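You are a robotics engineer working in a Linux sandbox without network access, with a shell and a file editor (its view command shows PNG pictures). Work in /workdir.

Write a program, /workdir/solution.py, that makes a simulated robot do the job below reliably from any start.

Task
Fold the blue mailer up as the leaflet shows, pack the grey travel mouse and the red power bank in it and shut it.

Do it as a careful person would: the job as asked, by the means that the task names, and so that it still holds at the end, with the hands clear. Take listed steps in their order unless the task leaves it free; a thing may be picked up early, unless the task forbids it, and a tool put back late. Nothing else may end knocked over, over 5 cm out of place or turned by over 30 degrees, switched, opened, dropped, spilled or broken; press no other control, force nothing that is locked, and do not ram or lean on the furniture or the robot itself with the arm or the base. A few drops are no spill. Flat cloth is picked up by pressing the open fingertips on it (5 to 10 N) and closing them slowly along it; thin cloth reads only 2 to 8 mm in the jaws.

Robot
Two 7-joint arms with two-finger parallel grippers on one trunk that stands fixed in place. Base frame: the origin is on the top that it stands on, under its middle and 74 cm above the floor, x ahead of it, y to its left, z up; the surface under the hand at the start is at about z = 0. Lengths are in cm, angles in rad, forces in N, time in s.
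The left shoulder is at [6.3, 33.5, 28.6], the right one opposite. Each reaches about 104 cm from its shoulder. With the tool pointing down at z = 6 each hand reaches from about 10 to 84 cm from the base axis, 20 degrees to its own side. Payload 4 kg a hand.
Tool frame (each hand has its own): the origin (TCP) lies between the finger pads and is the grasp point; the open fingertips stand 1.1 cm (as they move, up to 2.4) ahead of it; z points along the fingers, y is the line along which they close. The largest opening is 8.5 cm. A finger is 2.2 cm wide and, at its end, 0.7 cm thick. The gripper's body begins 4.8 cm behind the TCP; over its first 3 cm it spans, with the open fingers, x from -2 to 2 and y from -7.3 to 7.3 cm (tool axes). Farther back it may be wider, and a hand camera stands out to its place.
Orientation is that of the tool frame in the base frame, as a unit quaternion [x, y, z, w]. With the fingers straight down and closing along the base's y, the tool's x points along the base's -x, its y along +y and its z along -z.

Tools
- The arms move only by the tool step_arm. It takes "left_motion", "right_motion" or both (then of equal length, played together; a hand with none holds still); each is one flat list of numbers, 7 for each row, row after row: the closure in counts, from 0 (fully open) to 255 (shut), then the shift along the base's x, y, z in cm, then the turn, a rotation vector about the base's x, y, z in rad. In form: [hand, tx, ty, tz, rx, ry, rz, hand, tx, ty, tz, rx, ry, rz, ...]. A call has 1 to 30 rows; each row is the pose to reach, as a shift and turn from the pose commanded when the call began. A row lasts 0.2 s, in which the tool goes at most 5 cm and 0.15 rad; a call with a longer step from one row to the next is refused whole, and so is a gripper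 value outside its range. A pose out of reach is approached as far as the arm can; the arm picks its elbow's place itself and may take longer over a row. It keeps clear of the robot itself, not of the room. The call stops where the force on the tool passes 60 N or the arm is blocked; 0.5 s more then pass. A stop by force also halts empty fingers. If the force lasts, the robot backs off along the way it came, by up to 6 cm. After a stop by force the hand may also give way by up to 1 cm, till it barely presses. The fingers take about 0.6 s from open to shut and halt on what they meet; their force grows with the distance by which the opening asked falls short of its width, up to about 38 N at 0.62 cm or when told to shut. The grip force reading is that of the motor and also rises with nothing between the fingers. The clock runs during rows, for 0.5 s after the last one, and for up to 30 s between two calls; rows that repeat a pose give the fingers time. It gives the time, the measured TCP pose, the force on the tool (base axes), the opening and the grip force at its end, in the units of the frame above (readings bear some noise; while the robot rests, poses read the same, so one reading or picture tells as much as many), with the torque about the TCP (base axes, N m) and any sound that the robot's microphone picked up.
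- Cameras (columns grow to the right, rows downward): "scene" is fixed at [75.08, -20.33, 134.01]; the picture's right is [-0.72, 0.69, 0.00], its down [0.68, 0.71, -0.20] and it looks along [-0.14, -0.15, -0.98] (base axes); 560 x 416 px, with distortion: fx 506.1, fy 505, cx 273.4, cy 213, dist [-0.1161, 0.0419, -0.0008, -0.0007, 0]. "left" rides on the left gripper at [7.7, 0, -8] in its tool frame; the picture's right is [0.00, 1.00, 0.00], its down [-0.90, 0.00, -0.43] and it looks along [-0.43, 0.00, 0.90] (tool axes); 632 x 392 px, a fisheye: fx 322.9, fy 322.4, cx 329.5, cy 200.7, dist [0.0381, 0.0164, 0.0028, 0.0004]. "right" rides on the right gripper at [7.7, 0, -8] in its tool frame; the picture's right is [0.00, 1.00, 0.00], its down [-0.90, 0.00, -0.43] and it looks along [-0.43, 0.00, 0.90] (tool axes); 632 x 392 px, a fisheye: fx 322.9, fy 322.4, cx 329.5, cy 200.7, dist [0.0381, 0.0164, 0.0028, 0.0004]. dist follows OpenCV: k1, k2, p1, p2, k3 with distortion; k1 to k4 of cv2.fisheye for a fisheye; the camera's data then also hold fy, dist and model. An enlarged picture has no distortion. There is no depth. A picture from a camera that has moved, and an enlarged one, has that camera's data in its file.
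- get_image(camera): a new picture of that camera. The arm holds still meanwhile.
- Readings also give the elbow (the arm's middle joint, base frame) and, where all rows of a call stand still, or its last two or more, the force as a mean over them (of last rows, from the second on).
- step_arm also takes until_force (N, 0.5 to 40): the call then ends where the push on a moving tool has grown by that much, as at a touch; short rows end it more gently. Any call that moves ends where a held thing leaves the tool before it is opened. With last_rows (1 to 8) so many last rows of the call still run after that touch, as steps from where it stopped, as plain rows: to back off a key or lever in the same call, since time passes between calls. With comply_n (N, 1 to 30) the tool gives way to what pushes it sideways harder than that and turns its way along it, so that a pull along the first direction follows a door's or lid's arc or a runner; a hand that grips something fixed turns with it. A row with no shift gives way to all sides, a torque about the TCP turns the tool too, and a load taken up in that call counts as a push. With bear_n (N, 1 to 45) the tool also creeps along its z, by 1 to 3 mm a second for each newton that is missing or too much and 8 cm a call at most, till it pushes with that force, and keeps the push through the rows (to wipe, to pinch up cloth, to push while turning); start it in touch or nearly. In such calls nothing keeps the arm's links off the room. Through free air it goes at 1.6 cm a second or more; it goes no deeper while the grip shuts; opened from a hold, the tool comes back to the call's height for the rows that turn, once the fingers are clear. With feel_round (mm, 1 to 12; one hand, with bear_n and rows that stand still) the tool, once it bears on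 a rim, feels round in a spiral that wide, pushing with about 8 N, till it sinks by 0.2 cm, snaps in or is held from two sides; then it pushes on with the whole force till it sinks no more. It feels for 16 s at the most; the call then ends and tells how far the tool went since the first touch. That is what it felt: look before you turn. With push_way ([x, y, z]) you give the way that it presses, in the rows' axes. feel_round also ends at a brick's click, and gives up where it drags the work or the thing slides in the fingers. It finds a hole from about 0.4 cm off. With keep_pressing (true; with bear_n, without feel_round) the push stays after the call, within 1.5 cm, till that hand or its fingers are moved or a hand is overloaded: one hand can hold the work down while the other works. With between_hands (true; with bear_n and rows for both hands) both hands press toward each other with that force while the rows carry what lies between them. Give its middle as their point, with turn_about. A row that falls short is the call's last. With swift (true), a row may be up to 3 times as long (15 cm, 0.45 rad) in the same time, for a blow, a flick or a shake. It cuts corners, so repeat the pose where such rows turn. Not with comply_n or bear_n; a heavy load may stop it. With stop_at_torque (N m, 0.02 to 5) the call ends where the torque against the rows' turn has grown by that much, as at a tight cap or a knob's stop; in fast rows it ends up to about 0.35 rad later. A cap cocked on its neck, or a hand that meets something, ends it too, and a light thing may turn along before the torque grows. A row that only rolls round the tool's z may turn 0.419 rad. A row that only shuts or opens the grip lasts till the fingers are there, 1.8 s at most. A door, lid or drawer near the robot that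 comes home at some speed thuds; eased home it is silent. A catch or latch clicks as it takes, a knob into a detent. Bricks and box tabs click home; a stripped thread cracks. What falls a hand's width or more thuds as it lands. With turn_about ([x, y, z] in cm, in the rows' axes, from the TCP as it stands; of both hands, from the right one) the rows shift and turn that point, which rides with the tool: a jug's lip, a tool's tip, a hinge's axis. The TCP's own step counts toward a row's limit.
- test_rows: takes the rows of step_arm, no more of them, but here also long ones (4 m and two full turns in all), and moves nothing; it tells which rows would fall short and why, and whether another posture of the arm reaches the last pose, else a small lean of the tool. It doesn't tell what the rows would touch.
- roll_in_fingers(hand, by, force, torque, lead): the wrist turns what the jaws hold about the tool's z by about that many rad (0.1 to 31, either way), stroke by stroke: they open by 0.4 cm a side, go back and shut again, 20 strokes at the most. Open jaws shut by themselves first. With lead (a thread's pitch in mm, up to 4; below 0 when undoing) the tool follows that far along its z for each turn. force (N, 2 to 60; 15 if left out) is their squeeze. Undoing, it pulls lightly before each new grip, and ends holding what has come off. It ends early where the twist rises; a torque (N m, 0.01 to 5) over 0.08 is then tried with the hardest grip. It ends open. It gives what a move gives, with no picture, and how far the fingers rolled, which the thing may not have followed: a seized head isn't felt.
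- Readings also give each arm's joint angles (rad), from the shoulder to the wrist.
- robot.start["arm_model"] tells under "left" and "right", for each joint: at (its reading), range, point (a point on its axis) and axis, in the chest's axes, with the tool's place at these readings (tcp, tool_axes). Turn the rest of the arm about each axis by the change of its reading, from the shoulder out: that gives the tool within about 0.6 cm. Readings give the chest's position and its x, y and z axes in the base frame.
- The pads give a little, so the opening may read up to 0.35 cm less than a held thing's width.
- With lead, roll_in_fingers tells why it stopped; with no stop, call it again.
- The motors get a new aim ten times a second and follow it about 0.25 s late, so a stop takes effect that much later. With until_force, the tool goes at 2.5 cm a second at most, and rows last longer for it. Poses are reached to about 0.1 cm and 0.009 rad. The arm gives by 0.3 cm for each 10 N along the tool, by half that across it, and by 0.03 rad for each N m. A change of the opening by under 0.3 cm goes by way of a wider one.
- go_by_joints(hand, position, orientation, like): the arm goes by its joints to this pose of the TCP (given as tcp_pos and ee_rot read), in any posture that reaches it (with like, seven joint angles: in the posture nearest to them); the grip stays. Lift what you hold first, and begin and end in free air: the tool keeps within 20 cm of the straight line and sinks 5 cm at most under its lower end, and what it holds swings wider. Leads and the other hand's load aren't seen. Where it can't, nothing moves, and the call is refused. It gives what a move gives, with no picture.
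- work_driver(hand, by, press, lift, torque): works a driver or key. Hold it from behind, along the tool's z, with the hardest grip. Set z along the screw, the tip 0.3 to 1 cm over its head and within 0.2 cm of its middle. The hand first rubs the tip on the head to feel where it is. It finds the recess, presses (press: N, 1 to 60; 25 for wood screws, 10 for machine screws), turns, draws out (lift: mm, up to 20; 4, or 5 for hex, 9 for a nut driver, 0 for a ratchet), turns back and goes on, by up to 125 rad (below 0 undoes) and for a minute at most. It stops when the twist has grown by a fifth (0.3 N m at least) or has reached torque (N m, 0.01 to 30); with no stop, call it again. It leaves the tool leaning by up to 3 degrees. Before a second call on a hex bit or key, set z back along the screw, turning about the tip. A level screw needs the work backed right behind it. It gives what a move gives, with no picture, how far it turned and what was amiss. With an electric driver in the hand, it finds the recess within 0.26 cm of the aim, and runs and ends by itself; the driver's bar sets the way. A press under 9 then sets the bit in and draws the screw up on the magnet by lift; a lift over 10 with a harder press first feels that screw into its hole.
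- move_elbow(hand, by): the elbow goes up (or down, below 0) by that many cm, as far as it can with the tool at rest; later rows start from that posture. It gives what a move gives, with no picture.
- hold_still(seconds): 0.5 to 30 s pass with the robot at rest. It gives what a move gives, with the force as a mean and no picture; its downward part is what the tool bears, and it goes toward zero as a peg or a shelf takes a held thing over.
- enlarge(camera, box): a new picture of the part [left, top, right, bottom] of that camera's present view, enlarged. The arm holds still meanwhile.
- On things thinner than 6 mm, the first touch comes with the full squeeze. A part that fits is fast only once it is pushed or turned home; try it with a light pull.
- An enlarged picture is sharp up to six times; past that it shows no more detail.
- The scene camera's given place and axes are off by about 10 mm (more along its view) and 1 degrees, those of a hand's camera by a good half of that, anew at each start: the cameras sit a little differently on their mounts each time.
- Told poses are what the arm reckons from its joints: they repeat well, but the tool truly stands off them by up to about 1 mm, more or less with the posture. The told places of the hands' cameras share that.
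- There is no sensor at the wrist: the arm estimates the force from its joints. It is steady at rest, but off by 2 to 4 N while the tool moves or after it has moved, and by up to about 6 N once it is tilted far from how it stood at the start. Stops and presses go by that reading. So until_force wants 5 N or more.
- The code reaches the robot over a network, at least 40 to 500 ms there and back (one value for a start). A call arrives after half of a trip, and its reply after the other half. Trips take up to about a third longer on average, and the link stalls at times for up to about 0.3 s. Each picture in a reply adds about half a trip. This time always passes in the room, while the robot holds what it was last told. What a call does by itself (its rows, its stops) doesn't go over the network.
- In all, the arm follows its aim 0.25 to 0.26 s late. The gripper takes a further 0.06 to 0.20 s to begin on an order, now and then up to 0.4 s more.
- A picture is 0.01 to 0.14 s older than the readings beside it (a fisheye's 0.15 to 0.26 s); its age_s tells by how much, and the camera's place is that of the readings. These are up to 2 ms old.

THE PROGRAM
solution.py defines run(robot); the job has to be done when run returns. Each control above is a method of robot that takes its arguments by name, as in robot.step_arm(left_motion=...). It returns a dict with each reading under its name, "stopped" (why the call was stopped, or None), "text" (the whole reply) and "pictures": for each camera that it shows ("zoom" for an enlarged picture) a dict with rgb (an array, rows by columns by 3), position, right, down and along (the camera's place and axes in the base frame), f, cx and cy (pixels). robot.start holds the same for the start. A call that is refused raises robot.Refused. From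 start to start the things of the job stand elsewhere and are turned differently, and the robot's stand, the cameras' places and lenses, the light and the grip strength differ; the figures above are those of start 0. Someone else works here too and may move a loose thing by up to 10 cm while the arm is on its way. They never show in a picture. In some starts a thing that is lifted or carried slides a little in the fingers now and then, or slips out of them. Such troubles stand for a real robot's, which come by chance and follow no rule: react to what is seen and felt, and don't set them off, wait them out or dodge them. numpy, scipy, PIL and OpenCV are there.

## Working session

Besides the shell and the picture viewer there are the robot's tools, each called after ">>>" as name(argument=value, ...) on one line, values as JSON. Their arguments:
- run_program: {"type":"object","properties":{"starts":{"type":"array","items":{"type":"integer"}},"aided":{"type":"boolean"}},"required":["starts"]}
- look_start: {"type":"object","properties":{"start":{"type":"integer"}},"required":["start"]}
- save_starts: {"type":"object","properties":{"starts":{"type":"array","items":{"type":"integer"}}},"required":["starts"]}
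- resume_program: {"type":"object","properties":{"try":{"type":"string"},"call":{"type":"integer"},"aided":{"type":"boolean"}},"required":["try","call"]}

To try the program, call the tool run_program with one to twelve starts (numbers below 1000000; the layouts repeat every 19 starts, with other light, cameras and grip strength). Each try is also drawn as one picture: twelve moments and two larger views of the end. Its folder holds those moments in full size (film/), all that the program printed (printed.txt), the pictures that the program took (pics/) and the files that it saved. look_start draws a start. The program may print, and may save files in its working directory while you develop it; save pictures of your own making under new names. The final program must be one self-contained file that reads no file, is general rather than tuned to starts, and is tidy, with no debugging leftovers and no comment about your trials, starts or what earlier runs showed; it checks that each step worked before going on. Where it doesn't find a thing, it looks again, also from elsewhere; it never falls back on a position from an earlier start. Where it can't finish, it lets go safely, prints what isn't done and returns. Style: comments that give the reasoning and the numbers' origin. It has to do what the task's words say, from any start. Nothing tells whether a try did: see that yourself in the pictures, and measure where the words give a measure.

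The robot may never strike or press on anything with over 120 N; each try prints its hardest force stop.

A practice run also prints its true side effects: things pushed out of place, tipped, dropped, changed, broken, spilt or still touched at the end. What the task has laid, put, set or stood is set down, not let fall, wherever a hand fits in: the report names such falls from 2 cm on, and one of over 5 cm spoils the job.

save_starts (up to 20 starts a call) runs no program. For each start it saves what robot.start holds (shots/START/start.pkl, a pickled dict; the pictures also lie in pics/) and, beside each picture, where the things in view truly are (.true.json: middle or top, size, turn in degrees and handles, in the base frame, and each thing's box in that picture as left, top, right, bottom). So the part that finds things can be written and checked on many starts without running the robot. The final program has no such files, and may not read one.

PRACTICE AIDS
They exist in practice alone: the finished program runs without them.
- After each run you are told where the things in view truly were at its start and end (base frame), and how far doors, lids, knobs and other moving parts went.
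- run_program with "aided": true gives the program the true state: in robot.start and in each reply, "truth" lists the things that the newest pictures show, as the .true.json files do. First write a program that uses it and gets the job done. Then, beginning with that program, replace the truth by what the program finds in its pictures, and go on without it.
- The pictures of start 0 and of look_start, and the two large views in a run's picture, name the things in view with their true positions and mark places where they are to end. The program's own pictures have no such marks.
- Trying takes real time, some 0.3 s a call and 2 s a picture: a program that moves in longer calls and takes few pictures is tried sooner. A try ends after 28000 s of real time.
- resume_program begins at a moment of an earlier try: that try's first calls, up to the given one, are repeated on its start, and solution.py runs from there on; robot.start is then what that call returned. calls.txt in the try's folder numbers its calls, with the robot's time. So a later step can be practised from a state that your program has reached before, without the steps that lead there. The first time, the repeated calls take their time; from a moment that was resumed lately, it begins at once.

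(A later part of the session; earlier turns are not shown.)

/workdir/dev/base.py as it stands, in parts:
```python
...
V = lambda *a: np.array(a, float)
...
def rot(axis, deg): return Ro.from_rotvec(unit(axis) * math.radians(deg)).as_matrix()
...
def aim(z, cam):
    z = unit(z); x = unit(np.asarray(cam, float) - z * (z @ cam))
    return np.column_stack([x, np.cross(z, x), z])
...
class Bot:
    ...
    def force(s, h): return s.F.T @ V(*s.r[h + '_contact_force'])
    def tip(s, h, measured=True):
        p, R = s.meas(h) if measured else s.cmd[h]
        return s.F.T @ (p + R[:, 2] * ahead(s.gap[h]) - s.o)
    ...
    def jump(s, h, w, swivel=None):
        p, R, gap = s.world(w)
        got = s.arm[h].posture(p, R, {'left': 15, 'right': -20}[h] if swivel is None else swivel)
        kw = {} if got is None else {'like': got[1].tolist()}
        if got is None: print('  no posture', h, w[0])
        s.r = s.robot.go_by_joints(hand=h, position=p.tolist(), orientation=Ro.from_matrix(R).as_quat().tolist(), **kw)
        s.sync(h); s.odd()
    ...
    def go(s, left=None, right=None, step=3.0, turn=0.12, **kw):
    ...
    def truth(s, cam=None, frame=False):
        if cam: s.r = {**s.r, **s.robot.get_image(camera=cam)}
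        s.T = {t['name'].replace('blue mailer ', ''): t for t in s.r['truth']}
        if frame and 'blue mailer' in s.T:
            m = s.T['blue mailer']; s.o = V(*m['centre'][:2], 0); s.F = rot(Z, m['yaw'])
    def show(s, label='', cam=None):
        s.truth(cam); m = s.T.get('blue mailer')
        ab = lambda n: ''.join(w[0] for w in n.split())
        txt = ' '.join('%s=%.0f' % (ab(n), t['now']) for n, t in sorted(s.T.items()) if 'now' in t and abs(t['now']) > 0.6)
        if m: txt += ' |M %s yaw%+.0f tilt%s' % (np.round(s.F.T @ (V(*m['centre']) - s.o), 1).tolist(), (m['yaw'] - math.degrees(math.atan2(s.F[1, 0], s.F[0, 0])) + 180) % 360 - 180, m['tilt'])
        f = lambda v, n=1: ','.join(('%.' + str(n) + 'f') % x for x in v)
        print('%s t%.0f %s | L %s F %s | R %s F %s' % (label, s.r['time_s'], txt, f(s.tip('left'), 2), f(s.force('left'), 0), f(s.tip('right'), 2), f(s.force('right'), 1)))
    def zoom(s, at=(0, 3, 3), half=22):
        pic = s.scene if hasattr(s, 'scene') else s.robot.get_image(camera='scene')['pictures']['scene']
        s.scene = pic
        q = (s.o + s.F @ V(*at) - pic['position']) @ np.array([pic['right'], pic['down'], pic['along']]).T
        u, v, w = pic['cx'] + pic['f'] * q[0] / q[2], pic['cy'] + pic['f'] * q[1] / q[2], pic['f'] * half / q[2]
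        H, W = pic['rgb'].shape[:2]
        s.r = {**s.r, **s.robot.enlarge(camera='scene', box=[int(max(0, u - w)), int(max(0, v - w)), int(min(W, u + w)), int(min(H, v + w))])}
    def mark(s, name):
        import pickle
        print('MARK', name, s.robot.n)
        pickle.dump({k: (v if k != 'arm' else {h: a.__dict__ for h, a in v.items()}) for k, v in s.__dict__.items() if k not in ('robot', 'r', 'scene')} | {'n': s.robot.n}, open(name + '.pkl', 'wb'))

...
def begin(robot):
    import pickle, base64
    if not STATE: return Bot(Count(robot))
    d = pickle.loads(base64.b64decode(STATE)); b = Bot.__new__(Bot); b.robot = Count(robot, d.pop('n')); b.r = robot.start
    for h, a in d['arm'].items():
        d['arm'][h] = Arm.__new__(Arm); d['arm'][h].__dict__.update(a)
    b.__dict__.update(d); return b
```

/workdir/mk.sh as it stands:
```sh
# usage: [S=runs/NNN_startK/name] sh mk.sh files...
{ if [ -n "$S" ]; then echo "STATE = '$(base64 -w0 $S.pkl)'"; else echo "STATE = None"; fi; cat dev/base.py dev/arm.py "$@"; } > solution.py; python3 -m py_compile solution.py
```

>>> run_program(starts=[17], aided=true)

```text
start 17: the program ran to its end; ended at 50 s after 23 calls; force stops 0; side effects: lost box is still touched; picture: runs/008_start17/film.png
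truly, at the start (base frame, cm): blue mailer middle [49.7, -31.3, 0.2], turned 147.0 degrees; grey travel mouse middle [61.4, -70.6, 1.1], turned 25.0 degrees; blue mailer inside top [49.4, -31.7, 0.3], turned 147.0 degrees; red power bank middle [27.0, -33.6, 0.9], turned 0.0 degrees; leaflet middle [36.2, -74.2, 13.3], turned 137.0 degrees; blue mailer right front ear middle [44.3, -17.3, 0.2], turned to -0.0 degrees (shut 90.0, open 0.0); blue mailer left lid wing middle [49.2, -52.5, 0.2], turned to 0.0 degrees (shut 90.0, open 0.0); blue mailer front wall middle [54.6, -23.8, 0.2], turned to 0.0 degrees (shut 90.0, open 0.0); blue mailer tuck flap middle [35.3, -53.6, 0.2], turned to -0.0 degrees (shut 90.0, open 0.0); blue mailer lid middle [39.9, -46.4, 0.2], turned to -0.0 degrees (shut 90.0, open 0.0); blue mailer left back ear middle [55.0, -45.4, 0.2], turned to 0.0 degrees (shut 90.0, open 0.0); blue mailer right outer wall middle [38.7, -24.3, 0.2], turned to -0.0 degrees (shut 90.0, open 0.0); blue mailer right wall top middle [35.8, -22.4, 0.2], turned to 0.0 degrees (shut 90.0, open 0.0); blue mailer right inner wall middle [32.9, -20.6, 0.2], turned to 0.0 degrees (shut 90.0, open 0.0); blue mailer back wall middle [44.8, -39.0, 0.2], turned to -0.0 degrees (shut 90.0, open 0.0); blue mailer left front ear middle [64.7, -30.4, 0.2], turned to -0.0 degrees (shut 90.0, open 0.0)
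truly, at the end (base frame, cm): blue mailer middle [49.7, -31.5, 0.2], turned 147.0 degrees; grey travel mouse middle [61.4, -70.6, 1.1], turned 25.0 degrees; blue mailer inside top [49.5, -31.8, 0.3], turned 147.0 degrees; red power bank middle [27.0, -33.6, 0.9], turned 0.0 degrees; blue mailer right outer wall middle [38.8, -24.4, 0.2], turned to 0.0 degrees (shut 90.0, open 0.0); blue mailer front wall middle [54.6, -23.9, 0.2], turned to 0.0 degrees (shut 90.0, open 0.0); blue mailer right wall top middle [35.9, -22.5, 0.2], turned to -0.0 degrees (shut 90.0, open 0.0); blue mailer right front ear middle [44.4, -17.4, 0.2], turned to 0.0 degrees (shut 90.0, open 0.0); blue mailer right back ear middle [34.7, -32.4, 0.2], turned to 0.0 degrees (shut 90.0, open 0.0); blue mailer left front ear middle [64.8, -30.6, 0.2], turned to 0.0 degrees (shut 90.0, open 0.0); blue mailer back wall middle [44.8, -39.1, 0.2], turned to 0.0 degrees (shut 90.0, open 0.0); blue mailer right inner wall middle [33.0, -20.7, 0.2], turned to -0.0 degrees (shut 90.0, open 0.0); blue mailer left outer wall middle [60.6, -38.6, 0.2], turned to 0.1 degrees (shut 90.0, open 0.0); blue mailer right lid wing middle [30.7, -40.6, 0.2], turned to 0.0 degrees (shut 90.0, open 0.0); blue mailer lid middle [40.0, -46.6, 0.2], turned to -0.0 degrees (shut 90.0, open 0.0); blue mailer left wall top middle [63.6, -40.4, 0.2], turned to -0.0 degrees (shut 90.0, open 0.0)
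truly, parts that move: blue mailer right front ear turns from 90 (shut) to 0 (open) degrees: -0 at the start, -0 to -0 on the way, 0 at the end; blue mailer left lid wing turns from 90 (shut) to 0 (open) degrees: 0 at the start, 0 to 0 on the way, 0 at the end; blue mailer front wall turns from 90 (shut) to 0 (open) degrees: 0 at the start, 0 to 0 on the way, 0 at the end; blue mailer tuck flap turns from 90 (shut) to 0 (open) degrees: -0 at the start, -0 to -0 on the way, -0 at the end; blue mailer lid turns from 90 (shut) to 0 (open) degrees: -0 at the start, -0 to -0 on the way, -0 at the end; blue mailer left back ear turns from 90 (shut) to 0 (open) degrees: 0 at the start, 0 to 0 on the way, -0 at the end; blue mailer right outer wall turns from 90 (shut) to 0 (open) degrees: -0 at the start, -0 to -0 on the way, 0 at the end; blue mailer right wall top turns from 90 (shut) to 0 (open) degrees: 0 at the start, 0 to 0 on the way, -0 at the end
start t0  |M [0.0, 0.0, 0.2] yaw+0 tilt0 | L 9.09,-21.25,28.68 F 0,0,0 | R -11.42,27.13,30.79 F 0.0,0.0,0.0
press t16  |M [-0.1, 0.1, 0.2] yaw+0 tilt0 | L 5.80,0.06,0.92 F 4,-4,15 | R -11.41,27.13,30.81 F 0.3,-0.6,2.3
MARK a 6
down t24  |M [-0.1, 0.1, 0.2] yaw+0 tilt0 | L 5.79,0.08,0.92 F 3,-4,15 | R -3.08,-12.88,0.02 F 0.0,-2.0,4.4
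push t25  |M [-0.1, 0.1, 0.2] yaw+0 tilt0 | L 5.79,0.08,0.92 F 3,-4,15 | R -3.06,-12.58,0.02 F 0.1,-4.1,4.3
push t26  |M [-0.1, 0.2, 0.2] yaw+0 tilt0 | L 5.78,0.09,0.92 F 3,-4,14 | R -3.08,-12.41,0.22 F 0.9,-4.4,6.1
lift5 t27  |M [-0.1, 0.2, 0.2] yaw+0 tilt0 | L 5.78,0.08,0.92 F 3,-4,14 | R -3.13,-12.07,0.28 F 0.6,-1.1,0.4
lift10 t28  |M [-0.1, 0.2, 0.2] yaw+0 tilt0 | L 5.78,0.08,0.92 F 3,-4,14 | R -3.05,-12.06,0.80 F 0.4,-0.1,-1.2
lift15 t29  |M [-0.1, 0.2, 0.2] yaw+0 tilt0 | L 5.78,0.08,0.92 F 3,-4,14 | R -3.14,-11.96,1.18 F 1.5,-0.7,-0.5
lift20 t30  |M [-0.1, 0.2, 0.2] yaw+0 tilt0 | L 5.78,0.08,0.92 F 3,-4,13 | R -3.08,-11.82,1.60 F 0.8,-0.3,0.0
lift30 t31  |M [-0.1, 0.2, 0.2] yaw+0 tilt0 | L 5.78,0.08,0.92 F 3,-4,13 | R -3.14,-11.41,2.46 F 1.1,-0.0,0.1
lift45 t33  |M [-0.1, 0.2, 0.2] yaw+0 tilt0 | L 5.77,0.09,0.92 F 3,-4,14 | R -3.10,-10.52,3.45 F 1.2,0.1,-0.4
MARK b 15
push t34  |M [-0.1, 0.2, 0.2] yaw+0 tilt0 | L 5.77,0.09,0.92 F 3,-4,13 | R -3.08,-8.97,3.38 F 1.7,-1.2,0.9
push t36  |M [-0.1, 0.2, 0.2] yaw+0 tilt0 | L 5.77,0.09,0.92 F 3,-4,13 | R -3.06,-7.99,3.40 F 0.5,-1.8,0.9
push t36  |M [-0.1, 0.2, 0.2] yaw+0 tilt0 | L 5.76,0.09,0.92 F 3,-3,13 | R -3.13,-6.93,3.38 F 0.8,-1.3,-0.1
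push t37  |M [-0.1, 0.2, 0.2] yaw+0 tilt0 | L 5.76,0.09,0.92 F 3,-3,13 | R -3.09,-6.60,3.38 F -0.1,-1.0,0.4
release t39  |M [-0.1, 0.2, 0.2] yaw+0 tilt0 | L 5.76,0.09,0.92 F 4,-3,12 | R -3.05,-12.94,3.32 F 0.9,-0.0,0.7
wait t49  |M [-0.1, 0.2, 0.2] yaw+0 tilt0 | L 5.73,0.10,0.91 F 3,-3,14 | R -3.09,-12.93,3.40 F 0.6,-0.1,1.1
MARK c 21
zoom t49  |M [-0.1, 0.2, 0.2] yaw+0 tilt0 | L 5.73,0.10,0.91 F 3,-3,14 | R -3.09,-12.93,3.40 F 0.6,-0.1,1.1
```

```bash
cd /workdir; cat > dev/e2.py <<'E'
def run(robot):
    b = begin(robot)
    x = -4.0
    def line():
        b.truth(); m = b.T['blue mailer']
        return 'fw%.1f y%.2f z%.2f F%.1f,%.1f' % (b.T['front wall']['now'], *b.tip('right')[1:], *b.force('right')[1:])
    for name, tilt, gap, cam in (('shut', 0, 0, -X), ('shut', -8, 0, -X), ('inner', 3, 8.5, -X), ('inner', 8, 8.5, -X), ('narrow', 0, 0, -Y), ('narrow', -6, 0, -Y)):
        RR = aim(rot(X, tilt) @ -Z, cam)
        off = {'shut': 0.7, 'inner': -4.25, 'narrow': 1.1}[name]
        corner = rot(X, tilt) @ V(0, off, 0)
        low = min(0, (rot(X, tilt) @ V(0, {'shut': -0.7, 'inner': -4.95, 'narrow': -1.1}[name], 0))[2] - corner[2])
        W = lambda y, z: (V(x, y, z - low) - corner, RR, gap)
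        b.truth(); e = (b.F.T @ (V(*b.T['front wall']['pivot']) - b.o))[1] - 6.15
        out = []
        b.go(right=[W(e - 0.8, 1.5)])
        b.go(right=[W(e - 0.8, -0.15), W(e - 0.1, -0.15)], step=0.5); out.append(line())
        b.go(right=[W(e + 0.4, -0.15)], step=0.25); out.append(line())
        for a in (5, 10, 20):
            t = math.radians(a)
            b.go(right=[W(e + 6.15 - 5.75 * math.cos(t), -0.1 + 5.75 * math.sin(t))], step=0.3); out.append(line())
        print(name, tilt, 'e%.2f' % e, ' | '.join(out))
        b.go(right=[W(e - 1.5, 2.5), W(e - 1.5, 5), ((x, e + 1.5, 5), aim(-Z, cam), 0), ((x, e + 1.5, 0.2), aim(-Z, cam), 0), ((x, e + 1.5, 3), aim(-Z, cam), 0)], step=1.5); print('   after', line())
E
S=runs/008_start17/a sh mk.sh dev/e2.py
```

```text
(no output)
```

>>> resume_program(try="008_start17", call=6, aided=true)

```text
start 17: the program ran to its end; ended at 92 s after 42 calls; force stops 0; side effects: lost box is still touched; picture: runs/009_start17/film.png
truly, at the start (base frame, cm): blue mailer middle [49.7, -31.3, 0.2], turned 147.0 degrees; grey travel mouse middle [61.4, -70.6, 1.1], turned 25.0 degrees; blue mailer inside top [49.4, -31.7, 0.3], turned 147.0 degrees; red power bank middle [27.0, -33.6, 0.9], turned 0.0 degrees; leaflet middle [36.2, -74.2, 13.3], turned 137.0 degrees; blue mailer right front ear middle [44.3, -17.3, 0.2], turned to -0.0 degrees (shut 90.0, open 0.0); blue mailer left lid wing middle [49.2, -52.5, 0.2], turned to 0.0 degrees (shut 90.0, open 0.0); blue mailer front wall middle [54.6, -23.8, 0.2], turned to 0.0 degrees (shut 90.0, open 0.0); blue mailer tuck flap middle [35.3, -53.6, 0.2], turned to -0.0 degrees (shut 90.0, open 0.0); blue mailer lid middle [39.9, -46.4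, 0.2], turned to -0.0 degrees (shut 90.0, open 0.0); blue mailer left back ear middle [55.0, -45.4, 0.2], turned to 0.0 degrees (shut 90.0, open 0.0); blue mailer right outer wall middle [38.7, -24.3, 0.2], turned to -0.0 degrees (shut 90.0, open 0.0); blue mailer right wall top middle [35.8, -22.4, 0.2], turned to 0.0 degrees (shut 90.0, open 0.0); blue mailer right inner wall middle [32.9, -20.6, 0.2], turned to 0.0 degrees (shut 90.0, open 0.0); blue mailer back wall middle [44.8, -39.0, 0.2], turned to -0.0 degrees (shut 90.0, open 0.0); blue mailer left front ear middle [64.7, -30.4, 0.2], turned to -0.0 degrees (shut 90.0, open 0.0)
truly, at the end (base frame, cm): blue mailer middle [49.0, -32.4, 0.2], turned 143.0 degrees; grey travel mouse middle [61.4, -70.6, 1.1], turned 25.0 degrees; blue mailer inside top [48.8, -32.7, 0.3], turned 143.0 degrees; red power bank middle [27.0, -33.6, 0.9], turned 0.0 degrees; blue mailer right outer wall middle [38.6, -24.6, 0.2], turned to 0.0 degrees (shut 90.0, open 0.0); blue mailer front wall middle [54.4, -25.2, 0.2], turned to 0.0 degrees (shut 90.0, open 0.0); blue mailer right wall top middle [35.8, -22.5, 0.2], turned to -0.0 degrees (shut 90.0, open 0.0); blue mailer right front ear middle [44.7, -18.0, 0.2], turned to 0.0 degrees (shut 90.0, open 0.0); blue mailer left front ear middle [64.1, -32.6, 0.2], turned to -0.0 degrees (shut 90.0, open 0.0); blue mailer right back ear middle [34.0, -32.3, 0.2], turned to 0.0 degrees (shut 90.0, open 0.0); blue mailer back wall middle [43.6, -39.7, 0.2], turned to 0.0 degrees (shut 90.0, open 0.0); blue mailer right inner wall middle [33.1, -20.4, 0.2], turned to -0.0 degrees (shut 90.0, open 0.0); blue mailer left outer wall middle [59.4, -40.3, 0.2], turned to 0.0 degrees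 (shut 90.0, open 0.0); blue mailer left wall top middle [62.2, -42.4, 0.2], turned to -0.0 degrees (shut 90.0, open 0.0); blue mailer right lid wing middle [29.4, -40.2, 0.2], turned to 0.0 degrees (shut 90.0, open 0.0); blue mailer lid middle [38.2, -46.8, 0.2], turned to -0.0 degrees (shut 90.0, open 0.0)
truly, parts that move: blue mailer right front ear turns from 90 (shut) to 0 (open) degrees: -0 at the start, -0 to -0 on the way, 0 at the end; blue mailer left lid wing turns from 90 (shut) to 0 (open) degrees: 0 at the start, 0 to 0 on the way, 0 at the end; blue mailer front wall turns from 90 (shut) to 0 (open) degrees: 0 at the start, 0 to 6.7 on the way, 0 at the end; blue mailer tuck flap turns from 90 (shut) to 0 (open) degrees: -0 at the start, -0 to -0 on the way, -0 at the end; blue mailer lid turns from 90 (shut) to 0 (open) degrees: -0 at the start, -0 to -0 on the way, -0 at the end; blue mailer left back ear turns from 90 (shut) to 0 (open) degrees: 0 at the start, 0 to 0 on the way, -0 at the end; blue mailer right outer wall turns from 90 (shut) to 0 (open) degrees: -0 at the start, -0 to -0 on the way, 0 at the end; blue mailer right wall top turns from 90 (shut) to 0 (open) degrees: 0 at the start, 0 to 0 on the way, -0 at the end
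shut 0 e-11.92 fw0.0 y-12.86 z0.01 F-2.8,4.7 | fw0.0 y-12.56 z0.01 F-6.3,3.7 | fw3.3 y-12.37 z0.36 F-2.7,-0.7 | fw0.8 y-12.07 z0.91 F0.0,-0.6 | fw0.8 y-11.79 z1.86 F-0.6,0.8
   after fw0.8 y-10.35 z2.98 F0.7,-1.0
shut -8 e-11.67 fw0.8 y-12.49 z0.06 F-2.3,3.2 | fw0.6 y-12.23 z0.05 F-6.6,1.8 | fw3.9 y-12.07 z0.44 F-3.9,-0.8 | fw0.1 y-11.91 z1.01 F0.4,0.2 | fw0.1 y-11.53 z1.87 F0.3,-0.2
   after fw0.1 y-10.11 z2.94 F-0.3,0.9
inner 3 e-11.44 fw0.1 y-7.51 z0.18 F-2.2,3.7 | fw0.0 y-7.14 z0.18 F-5.6,3.2 | fw3.0 y-7.00 z0.54 F-4.4,-0.4 | fw0.5 y-6.65 z1.04 F-0.1,1.2 | fw0.5 y-6.40 z2.09 F0.5,0.4
   after fw0.5 y-9.91 z2.99 F0.7,0.7
inner 8 e-11.28 fw0.5 y-7.15 z0.61 F-1.6,3.3 | fw0.5 y-7.01 z0.58 F-5.8,1.6 | fw3.7 y-6.82 z1.01 F-5.1,-0.7 | fw0.5 y-6.46 z1.51 F0.6,-0.5 | fw0.5 y-6.23 z2.53 F0.4,0.3
   after fw0.4 y-9.78 z2.92 F-0.2,-0.4
narrow 0 e-11.14 fw0.4 y-12.47 z0.01 F-3.1,3.1 | fw0.4 y-12.18 z0.01 F-4.9,1.8 | fw2.9 y-12.04 z0.31 F-5.3,-2.6 | fw6.4 y-11.99 z0.77 F-4.9,-2.1 | fw0.0 y-11.43 z1.79 F0.3,0.1
   after fw0.0 y-9.59 z2.92 F0.7,-0.6
narrow -6 e-10.92 fw0.0 y-12.20 z0.13 F-2.3,3.8 | fw0.0 y-11.95 z0.14 F-6.4,2.3 | fw2.5 y-11.81 z0.44 F-5.1,-1.2 | fw6.7 y-11.77 z0.91 F-4.3,-3.3 | fw0.0 y-11.25 z1.94 F1.2,-0.8
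   after fw0.0 y-9.39 z2.98 F-0.0,-0.9
```

```bash
cd /workdir
cat > dev/e1.py <<'E'
def run(robot):
    b = begin(robot); b.truth(frame=True); b.show('start', 'scene')
    RL = aim(V(-0.8, 0, -1), -X)
    b.jump('left', ((10, 15, 12), RL, 8.5))
    b.go(left=[((3, 15, 2), RL, 6)])
    b.go(left=[((3, 15, -0.4), RL, 6)], step=0.5); b.show('press')
    x = 3.0
    def W(y, z, lean):
        R = rot(X, lean); return (V(x, y, z) - R @ V(0, 0.7, 0), aim(R @ -Z, -X), 0)
    b.jump('right', W(-14, 15, 0), -30)
    b.go(right=[W(-13, 1.5, -3)]); b.mark('a')
    b.go(right=[W(-13, -0.15, -3), W(-12.1, -0.15, -3)], step=0.5); b.show('down')
    b.go(right=[W(-11.55, -0.15, -3)], step=0.3); b.show('push')
    b.go(right=[W(-11.45, 1.0, 0)], step=0.3); b.show('lift')
    b.go(right=[W(-11.35, 1.8, 15)], step=0.3); b.show('lift')
    b.go(right=[W(-11.2, 2.0, 30)], step=0.3); b.show('lean')
    b.go(right=[W(-10.5, 1.6, 42)], step=0.3); b.show('lean')
    b.go(right=[W(-9.0, 1.3, 42)], step=0.3); b.show('under'); b.mark('b')
    b.zoom(); b.show('zoom')
E
sh mk.sh dev/e1.py
```

```text
(no output)
```

>>> run_program(starts=[17], aided=true)

```text
start 17: the program ran to its end; ended at 32 s after 15 calls; force stops 0; side effects: lost box back is still touched; picture: runs/010_start17/film.png
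truly, at the start (base frame, cm): blue mailer middle [49.7, -31.3, 0.2], turned 147.0 degrees; grey travel mouse middle [61.4, -70.6, 1.1], turned 25.0 degrees; blue mailer inside top [49.4, -31.7, 0.3], turned 147.0 degrees; red power bank middle [27.0, -33.6, 0.9], turned 0.0 degrees; leaflet middle [36.2, -74.2, 13.3], turned 137.0 degrees; blue mailer right front ear middle [44.3, -17.3, 0.2], turned to -0.0 degrees (shut 90.0, open 0.0); blue mailer left lid wing middle [49.2, -52.5, 0.2], turned to 0.0 degrees (shut 90.0, open 0.0); blue mailer front wall middle [54.6, -23.8, 0.2], turned to 0.0 degrees (shut 90.0, open 0.0); blue mailer tuck flap middle [35.3, -53.6, 0.2], turned to -0.0 degrees (shut 90.0, open 0.0); blue mailer lid middle [39.9, -46.4, 0.2], turned to -0.0 degrees (shut 90.0, open 0.0); blue mailer left back ear middle [55.0, -45.4, 0.2], turned to 0.0 degrees (shut 90.0, open 0.0); blue mailer right outer wall middle [38.7, -24.3, 0.2], turned to -0.0 degrees (shut 90.0, open 0.0); blue mailer right wall top middle [35.8, -22.4, 0.2], turned to 0.0 degrees (shut 90.0, open 0.0); blue mailer right inner wall middle [32.9, -20.6, 0.2], turned to 0.0 degrees (shut 90.0, open 0.0); blue mailer back wall middle [44.8, -39.0, 0.2], turned to -0.0 degrees (shut 90.0, open 0.0); blue mailer left front ear middle [64.7, -30.4, 0.2], turned to -0.0 degrees (shut 90.0, open 0.0)
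truly, at the end (base frame, cm): blue mailer middle [49.8, -31.7, 0.2], turned 147.0 degrees; grey travel mouse middle [61.4, -70.6, 1.1], turned 25.0 degrees; blue mailer inside top [49.6, -32.1, 0.3], turned 147.0 degrees; red power bank middle [27.0, -33.6, 0.9], turned 0.0 degrees; blue mailer front wall middle [54.7, -24.1, 0.2], turned to 0.9 degrees (shut 90.0, open 0.0); blue mailer lid middle [40.1, -46.9, 0.2], turned to 0.0 degrees (shut 90.0, open 0.0); blue mailer right lid wing middle [30.8, -41.0, 0.2], turned to 0.7 degrees (shut 90.0, open 0.0); blue mailer back wall middle [44.9, -39.4, 0.2], turned to -0.0 degrees (shut 90.0, open 0.0); blue mailer right back ear middle [34.8, -32.7, 0.2], turned to 0.3 degrees (shut 90.0, open 0.0); blue mailer right front ear middle [44.4, -17.7, 0.2], turned to 0.0 degrees (shut 90.0, open 0.0); blue mailer tuck flap middle [35.5, -54.0, 0.2], turned to 0.2 degrees (shut 90.0, open 0.0); blue mailer left front ear middle [64.8, -30.8, 0.2], turned to -0.0 degrees (shut 90.0, open 0.0); blue mailer left lid wing middle [49.4, -52.9, 0.2], turned to 0.2 degrees (shut 90.0, open 0.0); blue mailer right outer wall middle [38.8, -24.7, 0.2], turned to 0.0 degrees (shut 90.0, open 0.0); blue mailer left back ear middle [55.2, -45.8, 0.2], turned to 0.1 degrees (shut 90.0, open 0.0); blue mailer right wall top middle [35.9, -22.9, 0.2], turned to 0.0 degrees (shut 90.0, open 0.0)
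truly, parts that move: blue mailer right front ear turns from 90 (shut) to 0 (open) degrees: -0 at the start, -0 to -0 on the way, 0 at the end; blue mailer left lid wing turns from 90 (shut) to 0 (open) degrees: 0 at the start, 0 to 0.2 on the way, 0.2 at the end; blue mailer front wall turns from 90 (shut) to 0 (open) degrees: 0 at the start, 0 to 1.2 on the way, 0.9 at the end; blue mailer tuck flap turns from 90 (shut) to 0 (open) degrees: -0 at the start, -0 to 0.2 on the way, 0.2 at the end; blue mailer lid turns from 90 (shut) to 0 (open) degrees: -0 at the start, -0 to 1 on the way, 0 at the end; blue mailer left back ear turns from 90 (shut) to 0 (open) degrees: 0 at the start, 0 to 0.1 on the way, 0.1 at the end; blue mailer right outer wall turns from 90 (shut) to 0 (open) degrees: -0 at the start, -0 to -0 on the way, 0 at the end; blue mailer right wall top turns from 90 (shut) to 0 (open) degrees: 0 at the start, 0 to 0 on the way, 0 at the end
start t0  |M [0.0, 0.0, 0.2] yaw+0 tilt0 | L 9.09,-21.25,28.68 F 0,0,0 | R -11.42,27.13,30.79 F 0.0,0.0,0.0
press t15  |M [-0.1, 0.2, 0.2] yaw+0 tilt0 | L 2.90,15.19,0.93 F 3,-3,11 | R -11.41,27.13,30.81 F 0.0,-0.6,2.2
MARK a 6
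down t23  |M [-0.1, 0.2, 0.2] yaw+0 tilt0 | L 2.90,15.20,0.92 F 3,-3,12 | R 3.02,-12.98,0.01 F 1.2,-2.6,4.3
push t24  |M [-0.1, 0.2, 0.2] yaw+0 tilt0 | L 2.86,15.26,0.93 F 3,-4,12 | R 2.97,-12.56,0.03 F 0.1,-5.4,3.8
lift t26 bw=3 |M [-0.2, 0.3, 0.5] yaw+0 tilt3 | L 2.83,15.35,0.92 F 1,-2,10 | R 2.93,-12.37,0.98 F -0.2,-4.8,-0.8
lift t27 bw=4 fw=1 l=1 |M [-0.2, 0.3, 0.7] yaw+0 tilt5 | L 2.82,15.39,0.93 F 0,-2,9 | R 2.97,-12.16,1.63 F -0.4,-4.0,-0.9
  >> right hand out of reach, approached as far as the arm can: row 3 (row 3: the arm would meet the other arm; short by 0.1 cm and 0.07 rad)
  >> the right upper arm leant on something, up to 65 N
  >> hardest press of base, trunk or arm so far: 63 N
  >> stops so far: 1
  >> stopped in row 3 (right hand): the arm was blocked (upper arm on the other arm); the commanded pose is now the measured one
  STOP stopped in row 3 (right hand): the arm was blocked (upper arm on the other arm); the commanded pose is now the measured one
lean t28 fw=1 rlw=1 |M [-0.3, 0.3, 0.2] yaw+0 tilt0 | L 2.68,15.06,0.94 F -2,-1,5 | R 2.55,-11.88,2.33 F 1.5,-0.7,0.6
  >> right hand out of reach, approached as far as the arm can: row 2 (row 2: the arm would meet the other arm; short by 0.5 cm and 0.105 rad)
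  >> the right upper arm leant on something, up to 22 N
  >> hardest press of base, trunk or arm so far: 63 N
  >> stops so far: 1
lean t29 fw=1 rlw=1 |M [-0.3, 0.3, 0.2] yaw+0 tilt0 | L 2.68,15.05,0.92 F -3,1,8 | R 2.46,-11.93,2.47 F 1.7,-0.2,-0.2
  >> the right upper arm leant on something, up to 20 N
  >> hardest press of base, trunk or arm so far: 63 N
  >> stops so far: 1
under t31 fw=1 rlw=1 |M [-0.3, 0.3, 0.2] yaw+0 tilt0 | L 2.72,15.34,1.00 F -1,-2,1 | R 2.64,-10.44,2.05 F 1.1,-0.5,0.5
MARK b 13
zoom t31 fw=1 rlw=1 |M [-0.3, 0.3, 0.2] yaw+0 tilt0 | L 2.72,15.34,1.00 F -1,-2,1 | R 2.64,-10.44,2.05 F 1.1,-0.5,0.5
```

```bash
cd /workdir
cat > dev/e1.py <<'E'
def run(robot):
    b = begin(robot); b.truth(frame=True); b.show('start', 'scene')
    RR = aim(V(0, -0.3, -1), -Y)
    b.jump('right', ((3, 15, 12), RR, 8.5))
    b.go(right=[((3, 15, 2), RR, 6)])
    b.go(right=[((3, 15, -0.1), RR, 6)], step=0.5); b.show('press')
    x = 3.0
    def W(y, z, lean):
        R = rot(X, lean); return (V(x, y, z) - R @ V(0, 0.7, 0), aim(R @ -Z, -X), 0)
    b.jump('left', W(-14, 15, 0), 10)
    b.go(left=[W(-13, 1.5, -3)]); b.mark('a')
    b.go(left=[W(-13, -0.15, -3), W(-12.1, -0.15, -3)], step=0.5); b.show('down')
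    b.go(left=[W(-11.55, -0.15, -3)], step=0.3); b.show('push')
    b.go(left=[W(-11.45, 1.0, 0)], step=0.3); b.show('lift')
    b.go(left=[W(-11.35, 1.8, 15)], step=0.3); b.show('lift')
    b.go(left=[W(-11.2, 2.0, 30)], step=0.3); b.show('lean')
    b.go(left=[W(-10.5, 1.6, 42)], step=0.3); b.show('lean')
    b.go(left=[W(-9.0, 1.3, 42)], step=0.3); b.show('under'); b.mark('b')
    RR = aim(V(0, -0.8, -1), -Y)
    b.go(right=[((3, 15, 4), RR, 6), ((3, 4.5, 4), RR, 6)])
    b.go(right=[((3, 4.5, -0.3), RR, 6)], step=0.5); b.show('base'); b.mark('c')
    for y, z in ((-8.5, 2.5), (-7.5, 3.5), (-6.2, 4)):
        b.go(left=[W(y, z, 42)], step=0.5); b.show('fold')
    b.go(left=[W(-13, 4, 42)]); b.show('release')
    b.r = b.robot.hold_still(seconds=10); b.show('wait')
    b.go(left=[W(-6.2, 4, 42), W(-4, 4, 42)], step=1); b.show('over')
    b.go(left=[W(-13, 4, 42)]); b.show('release')
    b.go(left=[W(-4, 4, 42), W(-2, 3.5, 42)], step=1); b.show('over')
    b.go(left=[W(-13, 4, 42)]); b.show('release')
    b.r = b.robot.hold_still(seconds=20); b.show('wait')
    b.zoom(); b.mark('d')
E
sed -i "s/f(s.force('left'), 0)/f(s.force('left'), 1)/" dev/base.py
sh mk.sh dev/e1.py
```

```text
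(no output)
```

>>> run_program(starts=[17], aided=true)

```text
start 17: the program ran to its end; ended at 87 s after 27 calls; force stops 0; side effects: lost box back is still touched; picture: runs/011_start17/film.png
truly, at the start (base frame, cm): blue mailer middle [49.7, -31.3, 0.2], turned 147.0 degrees; grey travel mouse middle [61.4, -70.6, 1.1], turned 25.0 degrees; blue mailer inside top [49.4, -31.7, 0.3], turned 147.0 degrees; red power bank middle [27.0, -33.6, 0.9], turned 0.0 degrees; leaflet middle [36.2, -74.2, 13.3], turned 137.0 degrees; blue mailer right front ear middle [44.3, -17.3, 0.2], turned to -0.0 degrees (shut 90.0, open 0.0); blue mailer left lid wing middle [49.2, -52.5, 0.2], turned to 0.0 degrees (shut 90.0, open 0.0); blue mailer front wall middle [54.6, -23.8, 0.2], turned to 0.0 degrees (shut 90.0, open 0.0); blue mailer tuck flap middle [35.3, -53.6, 0.2], turned to -0.0 degrees (shut 90.0, open 0.0); blue mailer lid middle [39.9, -46.4, 0.2], turned to -0.0 degrees (shut 90.0, open 0.0); blue mailer left back ear middle [55.0, -45.4, 0.2], turned to 0.0 degrees (shut 90.0, open 0.0); blue mailer right outer wall middle [38.7, -24.3, 0.2], turned to -0.0 degrees (shut 90.0, open 0.0); blue mailer right wall top middle [35.8, -22.4, 0.2], turned to 0.0 degrees (shut 90.0, open 0.0); blue mailer right inner wall middle [32.9, -20.6, 0.2], turned to 0.0 degrees (shut 90.0, open 0.0); blue mailer back wall middle [44.8, -39.0, 0.2], turned to -0.0 degrees (shut 90.0, open 0.0); blue mailer left front ear middle [64.7, -30.4, 0.2], turned to -0.0 degrees (shut 90.0, open 0.0)
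truly, at the end (base frame, cm): blue mailer middle [51.6, -29.6, 0.2], turned 146.0 degrees; grey travel mouse middle [61.4, -70.6, 1.1], turned 25.0 degrees; blue mailer inside top [51.4, -29.9, 0.3], turned 146.0 degrees; red power bank middle [26.4, -33.6, 0.9], turned -3.0 degrees; blue mailer back wall middle [46.5, -37.1, 0.2], turned to 0.0 degrees (shut 90.0, open 0.0); blue mailer front wall middle [56.7, -22.1, 0.2], turned to 0.6 degrees (shut 90.0, open 0.0); blue mailer right back ear middle [36.6, -30.1, 0.2], turned to 0.8 degrees (shut 90.0, open 0.0); blue mailer right front ear middle [46.6, -15.4, 0.2], turned to 0.0 degrees (shut 90.0, open 0.0); blue mailer lid middle [41.5, -44.4, 0.2], turned to 0.0 degrees (shut 90.0, open 0.0); blue mailer right lid wing middle [32.3, -38.3, 0.2], turned to 0.7 degrees (shut 90.0, open 0.0); blue mailer right outer wall middle [40.8, -22.3, 0.2], turned to 0.0 degrees (shut 90.0, open 0.0); blue mailer left back ear middle [56.6, -43.8, 0.2], turned to 0.5 degrees (shut 90.0, open 0.0); blue mailer right wall top middle [38.0, -20.3, 0.2], turned to -0.0 degrees (shut 90.0, open 0.0); blue mailer left front ear middle [66.6, -29.0, 0.2], turned to 0.0 degrees (shut 90.0, open 0.0); blue mailer left lid wing middle [50.6, -50.7, 0.2], turned to 0.6 degrees (shut 90.0, open 0.0); blue mailer left outer wall middle [62.3, -36.9, 0.2], turned to 0.1 degrees (shut 90.0, open 0.0)
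truly, parts that move: blue mailer right front ear turns from 90 (shut) to 0 (open) degrees: -0 at the start, -0 to -0 on the way, 0 at the end; blue mailer left lid wing turns from 90 (shut) to 0 (open) degrees: 0 at the start, 0 to 0.6 on the way, 0.6 at the end; blue mailer front wall turns from 90 (shut) to 0 (open) degrees: 0 at the start, 0 to 0.9 on the way, 0.6 at the end; blue mailer tuck flap turns from 90 (shut) to 0 (open) degrees: -0 at the start, -0 to 0.4 on the way, 0.4 at the end; blue mailer lid turns from 90 (shut) to 0 (open) degrees: -0 at the start, -0 to 1.9 on the way, 0 at the end; blue mailer left back ear turns from 90 (shut) to 0 (open) degrees: 0 at the start, 0 to 0.5 on the way, 0.5 at the end; blue mailer right outer wall turns from 90 (shut) to 0 (open) degrees: -0 at the start, -0.1 to 0.1 on the way, 0 at the end; blue mailer right wall top turns from 90 (shut) to 0 (open) degrees: 0 at the start, 0 to 0 on the way, -0 at the end
.5,0.3,19.7
MARK a 6
down t27  |M [0.0, 0.0, 0.2] yaw+0 tilt0 | L 2.96,-12.84,0.00 F -2.1,-2.5,1.8 | R 2.93,15.02,0.49 F 2.2,0.6,19.3
push t28  |M [0.0, 0.0, 0.2] yaw+0 tilt0 | L 2.91,-12.68,0.03 F -1.4,-9.1,2.7 | R 2.93,15.02,0.49 F 2.2,0.3,19.2
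lift t30 bw=1 l=1 |M [0.1, 0.1, 0.5] yaw+0 tilt2 | L 2.98,-12.62,0.81 F -2.4,-8.5,-2.2 | R 2.94,15.04,0.49 F 2.0,0.6,19.8
lift t31 bw=2 l=2 |M [0.0, 0.1, 0.8] yaw+0 tilt4 | L 2.98,-12.52,1.41 F -1.5,-6.1,-0.7 | R 2.95,15.05,0.50 F 2.2,1.0,18.4
lean t32 bw=3 l=2 |M [0.0, 0.1, 0.8] yaw+0 tilt4 | L 2.96,-12.37,1.47 F -1.1,-8.4,3.3 | R 2.95,15.05,0.50 F 2.6,1.3,18.2
lean t34 bw=3 fw=1 |M [-0.0, 0.2, 0.5] yaw+0 tilt3 | L 2.78,-12.19,0.84 F -3.4,-14.8,1.6 | R 2.93,15.15,0.49 F 1.2,2.7,17.3
under t35 bw=2 fw=1 |M [-0.1, 1.5, 0.4] yaw+0 tilt3 | L 2.73,-10.88,0.66 F -1.9,-17.6,1.1 | R 2.89,15.43,0.42 F 1.6,7.3,17.2
MARK b 13
  >> stopped in row 3 (right hand): the held thing left the tool; the commanded pose is now the measured one
  STOP stopped in row 3 (right hand): the held thing left the tool; the commanded pose is now the measured one
base t41 rbe=1 rlw=1 |M [-0.7, -2.5, 0.2] yaw-1 tilt0 | L 3.14,-9.21,0.69 F -3.1,-0.6,-0.3 | R 2.88,4.76,0.30 F -0.3,6.0,15.6
MARK c 15
fold t43 rbe=1 rlw=1 |M [-0.7, -2.5, 0.2] yaw-1 tilt0 | L 3.14,-8.68,1.87 F -1.9,-2.8,-1.2 | R 2.86,4.68,0.26 F 0.0,5.9,14.2
fold t44 rbe=1 rlw=1 |M [-0.7, -2.5, 0.2] yaw-1 tilt0 | L 3.09,-7.73,2.92 F -4.0,-1.7,2.8 | R 2.86,4.66,0.25 F -0.0,5.6,14.1
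fold t45 rbe=1 rlw=1 |M [-0.7, -2.5, 0.2] yaw-1 tilt0 | L 3.11,-6.37,3.42 F -3.7,-2.7,1.7 | R 2.86,4.66,0.25 F 0.0,5.3,14.0
release t47 rbe=1 rlw=1 |M [-0.7, -2.5, 0.2] yaw-1 tilt0 | L 3.16,-13.24,3.36 F -3.9,-1.3,0.0 | R 2.86,4.64,0.24 F -0.6,5.3,14.0
wait t57 rbe=1 rlw=1 |M [-0.7, -2.5, 0.2] yaw-1 tilt0 | L 3.14,-13.22,3.37 F -1.9,-1.1,0.0 | R 2.86,4.61,0.24 F -0.4,4.5,13.9
over t60 rbe=1 rlw=1 |M [-0.7, -2.5, 0.2] yaw-1 tilt0 | L 3.15,-4.23,3.40 F -2.0,-1.8,1.3 | R 2.86,4.61,0.24 F -0.9,4.1,13.6
release t61 rbe=1 rlw=1 |M [-0.7, -2.5, 0.2] yaw-1 tilt0 | L 3.22,-13.18,3.35 F -1.4,-1.4,0.1 | R 2.86,4.61,0.23 F 0.2,4.4,14.0
over t64 rbe=1 rlw=1 |M [-0.7, -2.5, 0.2] yaw-1 tilt0 | L 3.17,-2.18,2.85 F -2.2,-3.1,3.1 | R 2.86,4.61,0.21 F -0.1,3.8,13.9
release t66 rbe=1 rlw=1 |M [-0.7, -2.5, 0.2] yaw-1 tilt0 | L 3.21,-13.11,3.35 F -1.8,-0.5,-0.4 | R 2.86,4.61,0.21 F -0.4,4.3,13.4
wait t87 rbe=1 rlw=1 |M [-0.7, -2.5, 0.2] yaw-1 tilt0 | L 3.14,-13.22,3.37 F -1.5,-1.2,1.0 | R 2.86,4.58,0.20 F -0.1,3.4,12.7
MARK d 27
```

```bash
cd /workdir
cat > dev/e1.py <<'E'
def run(robot):
    b = begin(robot); b.truth(frame=True); b.show('start', 'scene')
    RR = aim(V(0, -0.7, -1), -Y)
    b.jump('right', ((3, 4, 12), RR, 8.5))
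    b.go(right=[((3, 3, 2), RR, 8.5)])
    b.go(right=[((3, 3, -0.5), RR, 8.5)], step=0.5); b.show('press')
    x = 3.0
    def W(y, z, lean):
        R = rot(X, lean); return (V(x, y, z) - R @ V(0, 0.7, 0), aim(R @ -Z, -X), 0)
    b.jump('left', W(-14, 15, 0), 10)
    b.go(left=[W(-13, 1.5, -3)]); b.mark('a')
    b.go(left=[W(-13, -0.15, -3), W(-12.1, -0.15, -3)], step=0.5); b.show('down')
    b.go(left=[W(-11.4, -0.15, -3)], step=0.3); b.show('push')
    arc = lambda a, r: W(-5.9 - r * math.cos(math.radians(a)), r * math.sin(math.radians(a)), -3)
    b.go(left=[arc(a, 5.5) for a in (5, 10, 20, 30)]); b.show('arc')
    b.go(left=[arc(a, 5.6) for a in (40, 50, 60)]); b.show('arc')
    b.go(left=[arc(60, 8), W(-14, 7, 0)]); b.show('off'); b.mark('b')
    b.r = b.robot.hold_still(seconds=10); b.show('wait')
    b.zoom()
E
sh mk.sh dev/e1.py
```

```text
(no output)
```

>>> run_program(starts=[17], aided=true)

```text
start 17: the program ran to its end; ended at 46 s after 14 calls; force stops 0; side effects: lost box is still touched; picture: runs/012_start17/film.png
truly, at the start (base frame, cm): blue mailer middle [49.7, -31.3, 0.2], turned 147.0 degrees; grey travel mouse middle [61.4, -70.6, 1.1], turned 25.0 degrees; blue mailer inside top [49.4, -31.7, 0.3], turned 147.0 degrees; red power bank middle [27.0, -33.6, 0.9], turned 0.0 degrees; leaflet middle [36.2, -74.2, 13.3], turned 137.0 degrees; blue mailer right front ear middle [44.3, -17.3, 0.2], turned to -0.0 degrees (shut 90.0, open 0.0); blue mailer left lid wing middle [49.2, -52.5, 0.2], turned to 0.0 degrees (shut 90.0, open 0.0); blue mailer front wall middle [54.6, -23.8, 0.2], turned to 0.0 degrees (shut 90.0, open 0.0); blue mailer tuck flap middle [35.3, -53.6, 0.2], turned to -0.0 degrees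 (shut 90.0, open 0.0); blue mailer lid middle [39.9, -46.4, 0.2], turned to -0.0 degrees (shut 90.0, open 0.0); blue mailer left back ear middle [55.0, -45.4, 0.2], turned to 0.0 degrees (shut 90.0, open 0.0); blue mailer right outer wall middle [38.7, -24.3, 0.2], turned to -0.0 degrees (shut 90.0, open 0.0); blue mailer right wall top middle [35.8, -22.4, 0.2], turned to 0.0 degrees (shut 90.0, open 0.0); blue mailer right inner wall middle [32.9, -20.6, 0.2], turned to 0.0 degrees (shut 90.0, open 0.0); blue mailer back wall middle [44.8, -39.0, 0.2], turned to -0.0 degrees (shut 90.0, open 0.0); blue mailer left front ear middle [64.7, -30.4, 0.2], turned to -0.0 degrees (shut 90.0, open 0.0)
truly, at the end (base frame, cm): blue mailer middle [49.7, -31.3, 0.2], turned 147.0 degrees; grey travel mouse middle [61.4, -70.6, 1.1], turned 25.0 degrees; blue mailer inside top [49.5, -31.7, 0.3], turned 147.0 degrees; red power bank middle [27.0, -33.6, 0.9], turned 0.0 degrees; blue mailer back wall middle [44.8, -39.0, 0.2], turned to 0.0 degrees (shut 90.0, open 0.0); blue mailer right back ear middle [34.7, -32.3, 0.2], turned to 0.0 degrees (shut 90.0, open 0.0); blue mailer right outer wall middle [38.7, -24.3, 0.2], turned to 0.0 degrees (shut 90.0, open 0.0); blue mailer front wall middle [54.6, -23.7, 0.2], turned to -0.0 degrees (shut 90.0, open 0.0); blue mailer right wall top middle [35.8, -22.4, 0.2], turned to -0.0 degrees (shut 90.0, open 0.0); blue mailer right front ear middle [44.3, -17.3, 0.2], turned to 0.0 degrees (shut 90.0, open 0.0); blue mailer lid middle [40.0, -46.4, 0.2], turned to -0.0 degrees (shut 90.0, open 0.0); blue mailer left back ear middle [55.0, -45.4, 0.2], turned to 0.0 degrees (shut 90.0, open 0.0); blue mailer left outer wall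 middle [60.6, -38.4, 0.2], turned to 0.0 degrees (shut 90.0, open 0.0); blue mailer right lid wing middle [30.7, -40.5, 0.2], turned to 0.0 degrees (shut 90.0, open 0.0); blue mailer right inner wall middle [32.9, -20.6, 0.2], turned to -0.0 degrees (shut 90.0, open 0.0); blue mailer left front ear middle [64.7, -30.4, 0.2], turned to 0.0 degrees (shut 90.0, open 0.0)
truly, parts that move: blue mailer right front ear turns from 90 (shut) to 0 (open) degrees: -0 at the start, -0 to -0 on the way, 0 at the end; blue mailer left lid wing turns from 90 (shut) to 0 (open) degrees: 0 at the start, 0 to 0 on the way, 0 at the end; blue mailer front wall turns from 90 (shut) to 0 (open) degrees: 0 at the start, 0 to 0 on the way, -0 at the end; blue mailer tuck flap turns from 90 (shut) to 0 (open) degrees: -0 at the start, -0 to -0 on the way, -0 at the end; blue mailer lid turns from 90 (shut) to 0 (open) degrees: -0 at the start, -0 to -0 on the way, -0 at the end; blue mailer left back ear turns from 90 (shut) to 0 (open) degrees: 0 at the start, 0 to 0 on the way, 0 at the end; blue mailer right outer wall turns from 90 (shut) to 0 (open) degrees: -0 at the start, -0 to -0 on the way, 0 at the end; blue mailer right wall top turns from 90 (shut) to 0 (open) degrees: 0 at the start, 0 to 0 on the way, -0 at the end
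start t0  |M [0.0, 0.0, 0.2] yaw+0 tilt0 | L 9.09,-21.25,28.68 F 0.0,0.0,0.0 | R -11.42,27.13,30.79 F 0.0,0.0,0.0
press t17  |M [0.0, 0.0, 0.2] yaw+0 tilt0 | L 9.11,-21.25,28.72 F -0.9,-0.4,-0.7 | R 3.00,2.98,0.84 F 1.6,4.3,38.5
MARK a 6
down t29  |M [0.0, 0.0, 0.2] yaw+0 tilt0 | L 3.01,-12.85,0.01 F -2.5,-3.7,2.4 | R 3.00,2.97,0.83 F 1.5,3.7,37.5
push t30  |M [0.0, 0.0, 0.2] yaw+0 tilt0 | L 2.94,-12.70,0.01 F 0.2,-9.9,2.3 | R 3.00,2.97,0.83 F 1.5,3.7,37.8
arc t32  |M [0.0, 0.0, 0.2] yaw+0 tilt0 | L 3.07,-11.33,2.63 F -0.6,-1.1,-2.2 | R 3.00,2.97,0.83 F 1.7,3.8,37.5
arc t33  |M [0.0, 0.0, 0.2] yaw+0 tilt0 | L 3.03,-9.36,4.91 F -0.6,-2.3,-0.3 | R 2.99,2.97,0.83 F 1.9,3.7,37.7
off t35  |M [0.0, 0.0, 0.2] yaw+0 tilt0 | L 2.91,-14.67,6.86 F -0.4,-1.4,-0.4 | R 3.00,2.96,0.83 F 1.7,4.1,37.4
MARK b 11
wait t45  |M [0.0, 0.0, 0.2] yaw+0 tilt0 | L 2.95,-14.64,6.90 F -0.7,-0.4,0.2 | R 3.00,2.96,0.83 F 1.4,3.7,37.5
```

```bash
cd /workdir
cat > dev/e1.py <<'E'
def run(robot):
    b = begin(robot); b.truth(frame=True); b.show('start', 'scene')
    RR = aim(-Z, -Y)
    b.jump('right', ((0, 2, 12), RR, 8.5))
    b.go(right=[((0, 2, 2), RR, 8.5)])
    b.go(right=[((0, 2, 0.05), RR, 8.5)], step=0.5); b.show('press')
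    n = V(1, 1, 0) / 2 ** .5; b.o = b.o + n * (24 - n @ b.o); b.F = rot(Z, 135)
    b.go(right=[((0, 2, 0.05), RR, 8.5)], step=1, turn=0.03); b.show('dragged')
    b.go(right=[((0, 2, 2), RR, 8.5)]); b.truth(frame=True)
    RR = aim(V(0, -0.7, -1), -Y)
    b.go(right=[((0, 4.5, 2), RR, 8.5)])
    b.go(right=[((0, 4.5, 0.2), RR, 8.5)], step=0.5); b.show('press')
    x = 3.0
    def W(y, z, lean):
        R = rot(X, lean); return (V(x, y, z) - R @ V(0, 0.7, 0), aim(R @ -Z, -X), 0)
    b.jump('left', W(-15, 12, 20), 10)
    b.go(left=[W(-14, -1, 40)]); b.mark('a'); b.zoom()
    b.go(left=[W(-10, -1.5, 40)], step=1); b.show('under')
    for y, z in ((-10, -0.5), (-9.5, 0.5), (-8.5, 2), (-7.5, 3.5), (-6.05, 4)):
        b.go(left=[W(y, z, 40)], step=0.5); b.show('fold')
    b.go(left=[W(-13, 4, 42)]); b.show('release')
    b.r = b.robot.hold_still(seconds=10); b.show('wait'); b.mark('b')
    b.go(left=[W(-12, 2.5, 42), W(-8.5, 2.5, 42), W(-6.2, 4, 42), W(-4, 4, 42)], step=1); b.show('over')
    b.go(left=[W(-13, 4, 42)]); b.show('release')
    b.go(left=[W(-4, 4, 42), W(-2, 3.5, 42)], step=1); b.show('over')
    b.go(left=[W(-13, 4, 42)]); b.show('release')
    b.r = b.robot.hold_still(seconds=20); b.show('wait')
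    b.zoom(); b.mark('d')
E
sh mk.sh dev/e1.py
```

```text
(no output)
```

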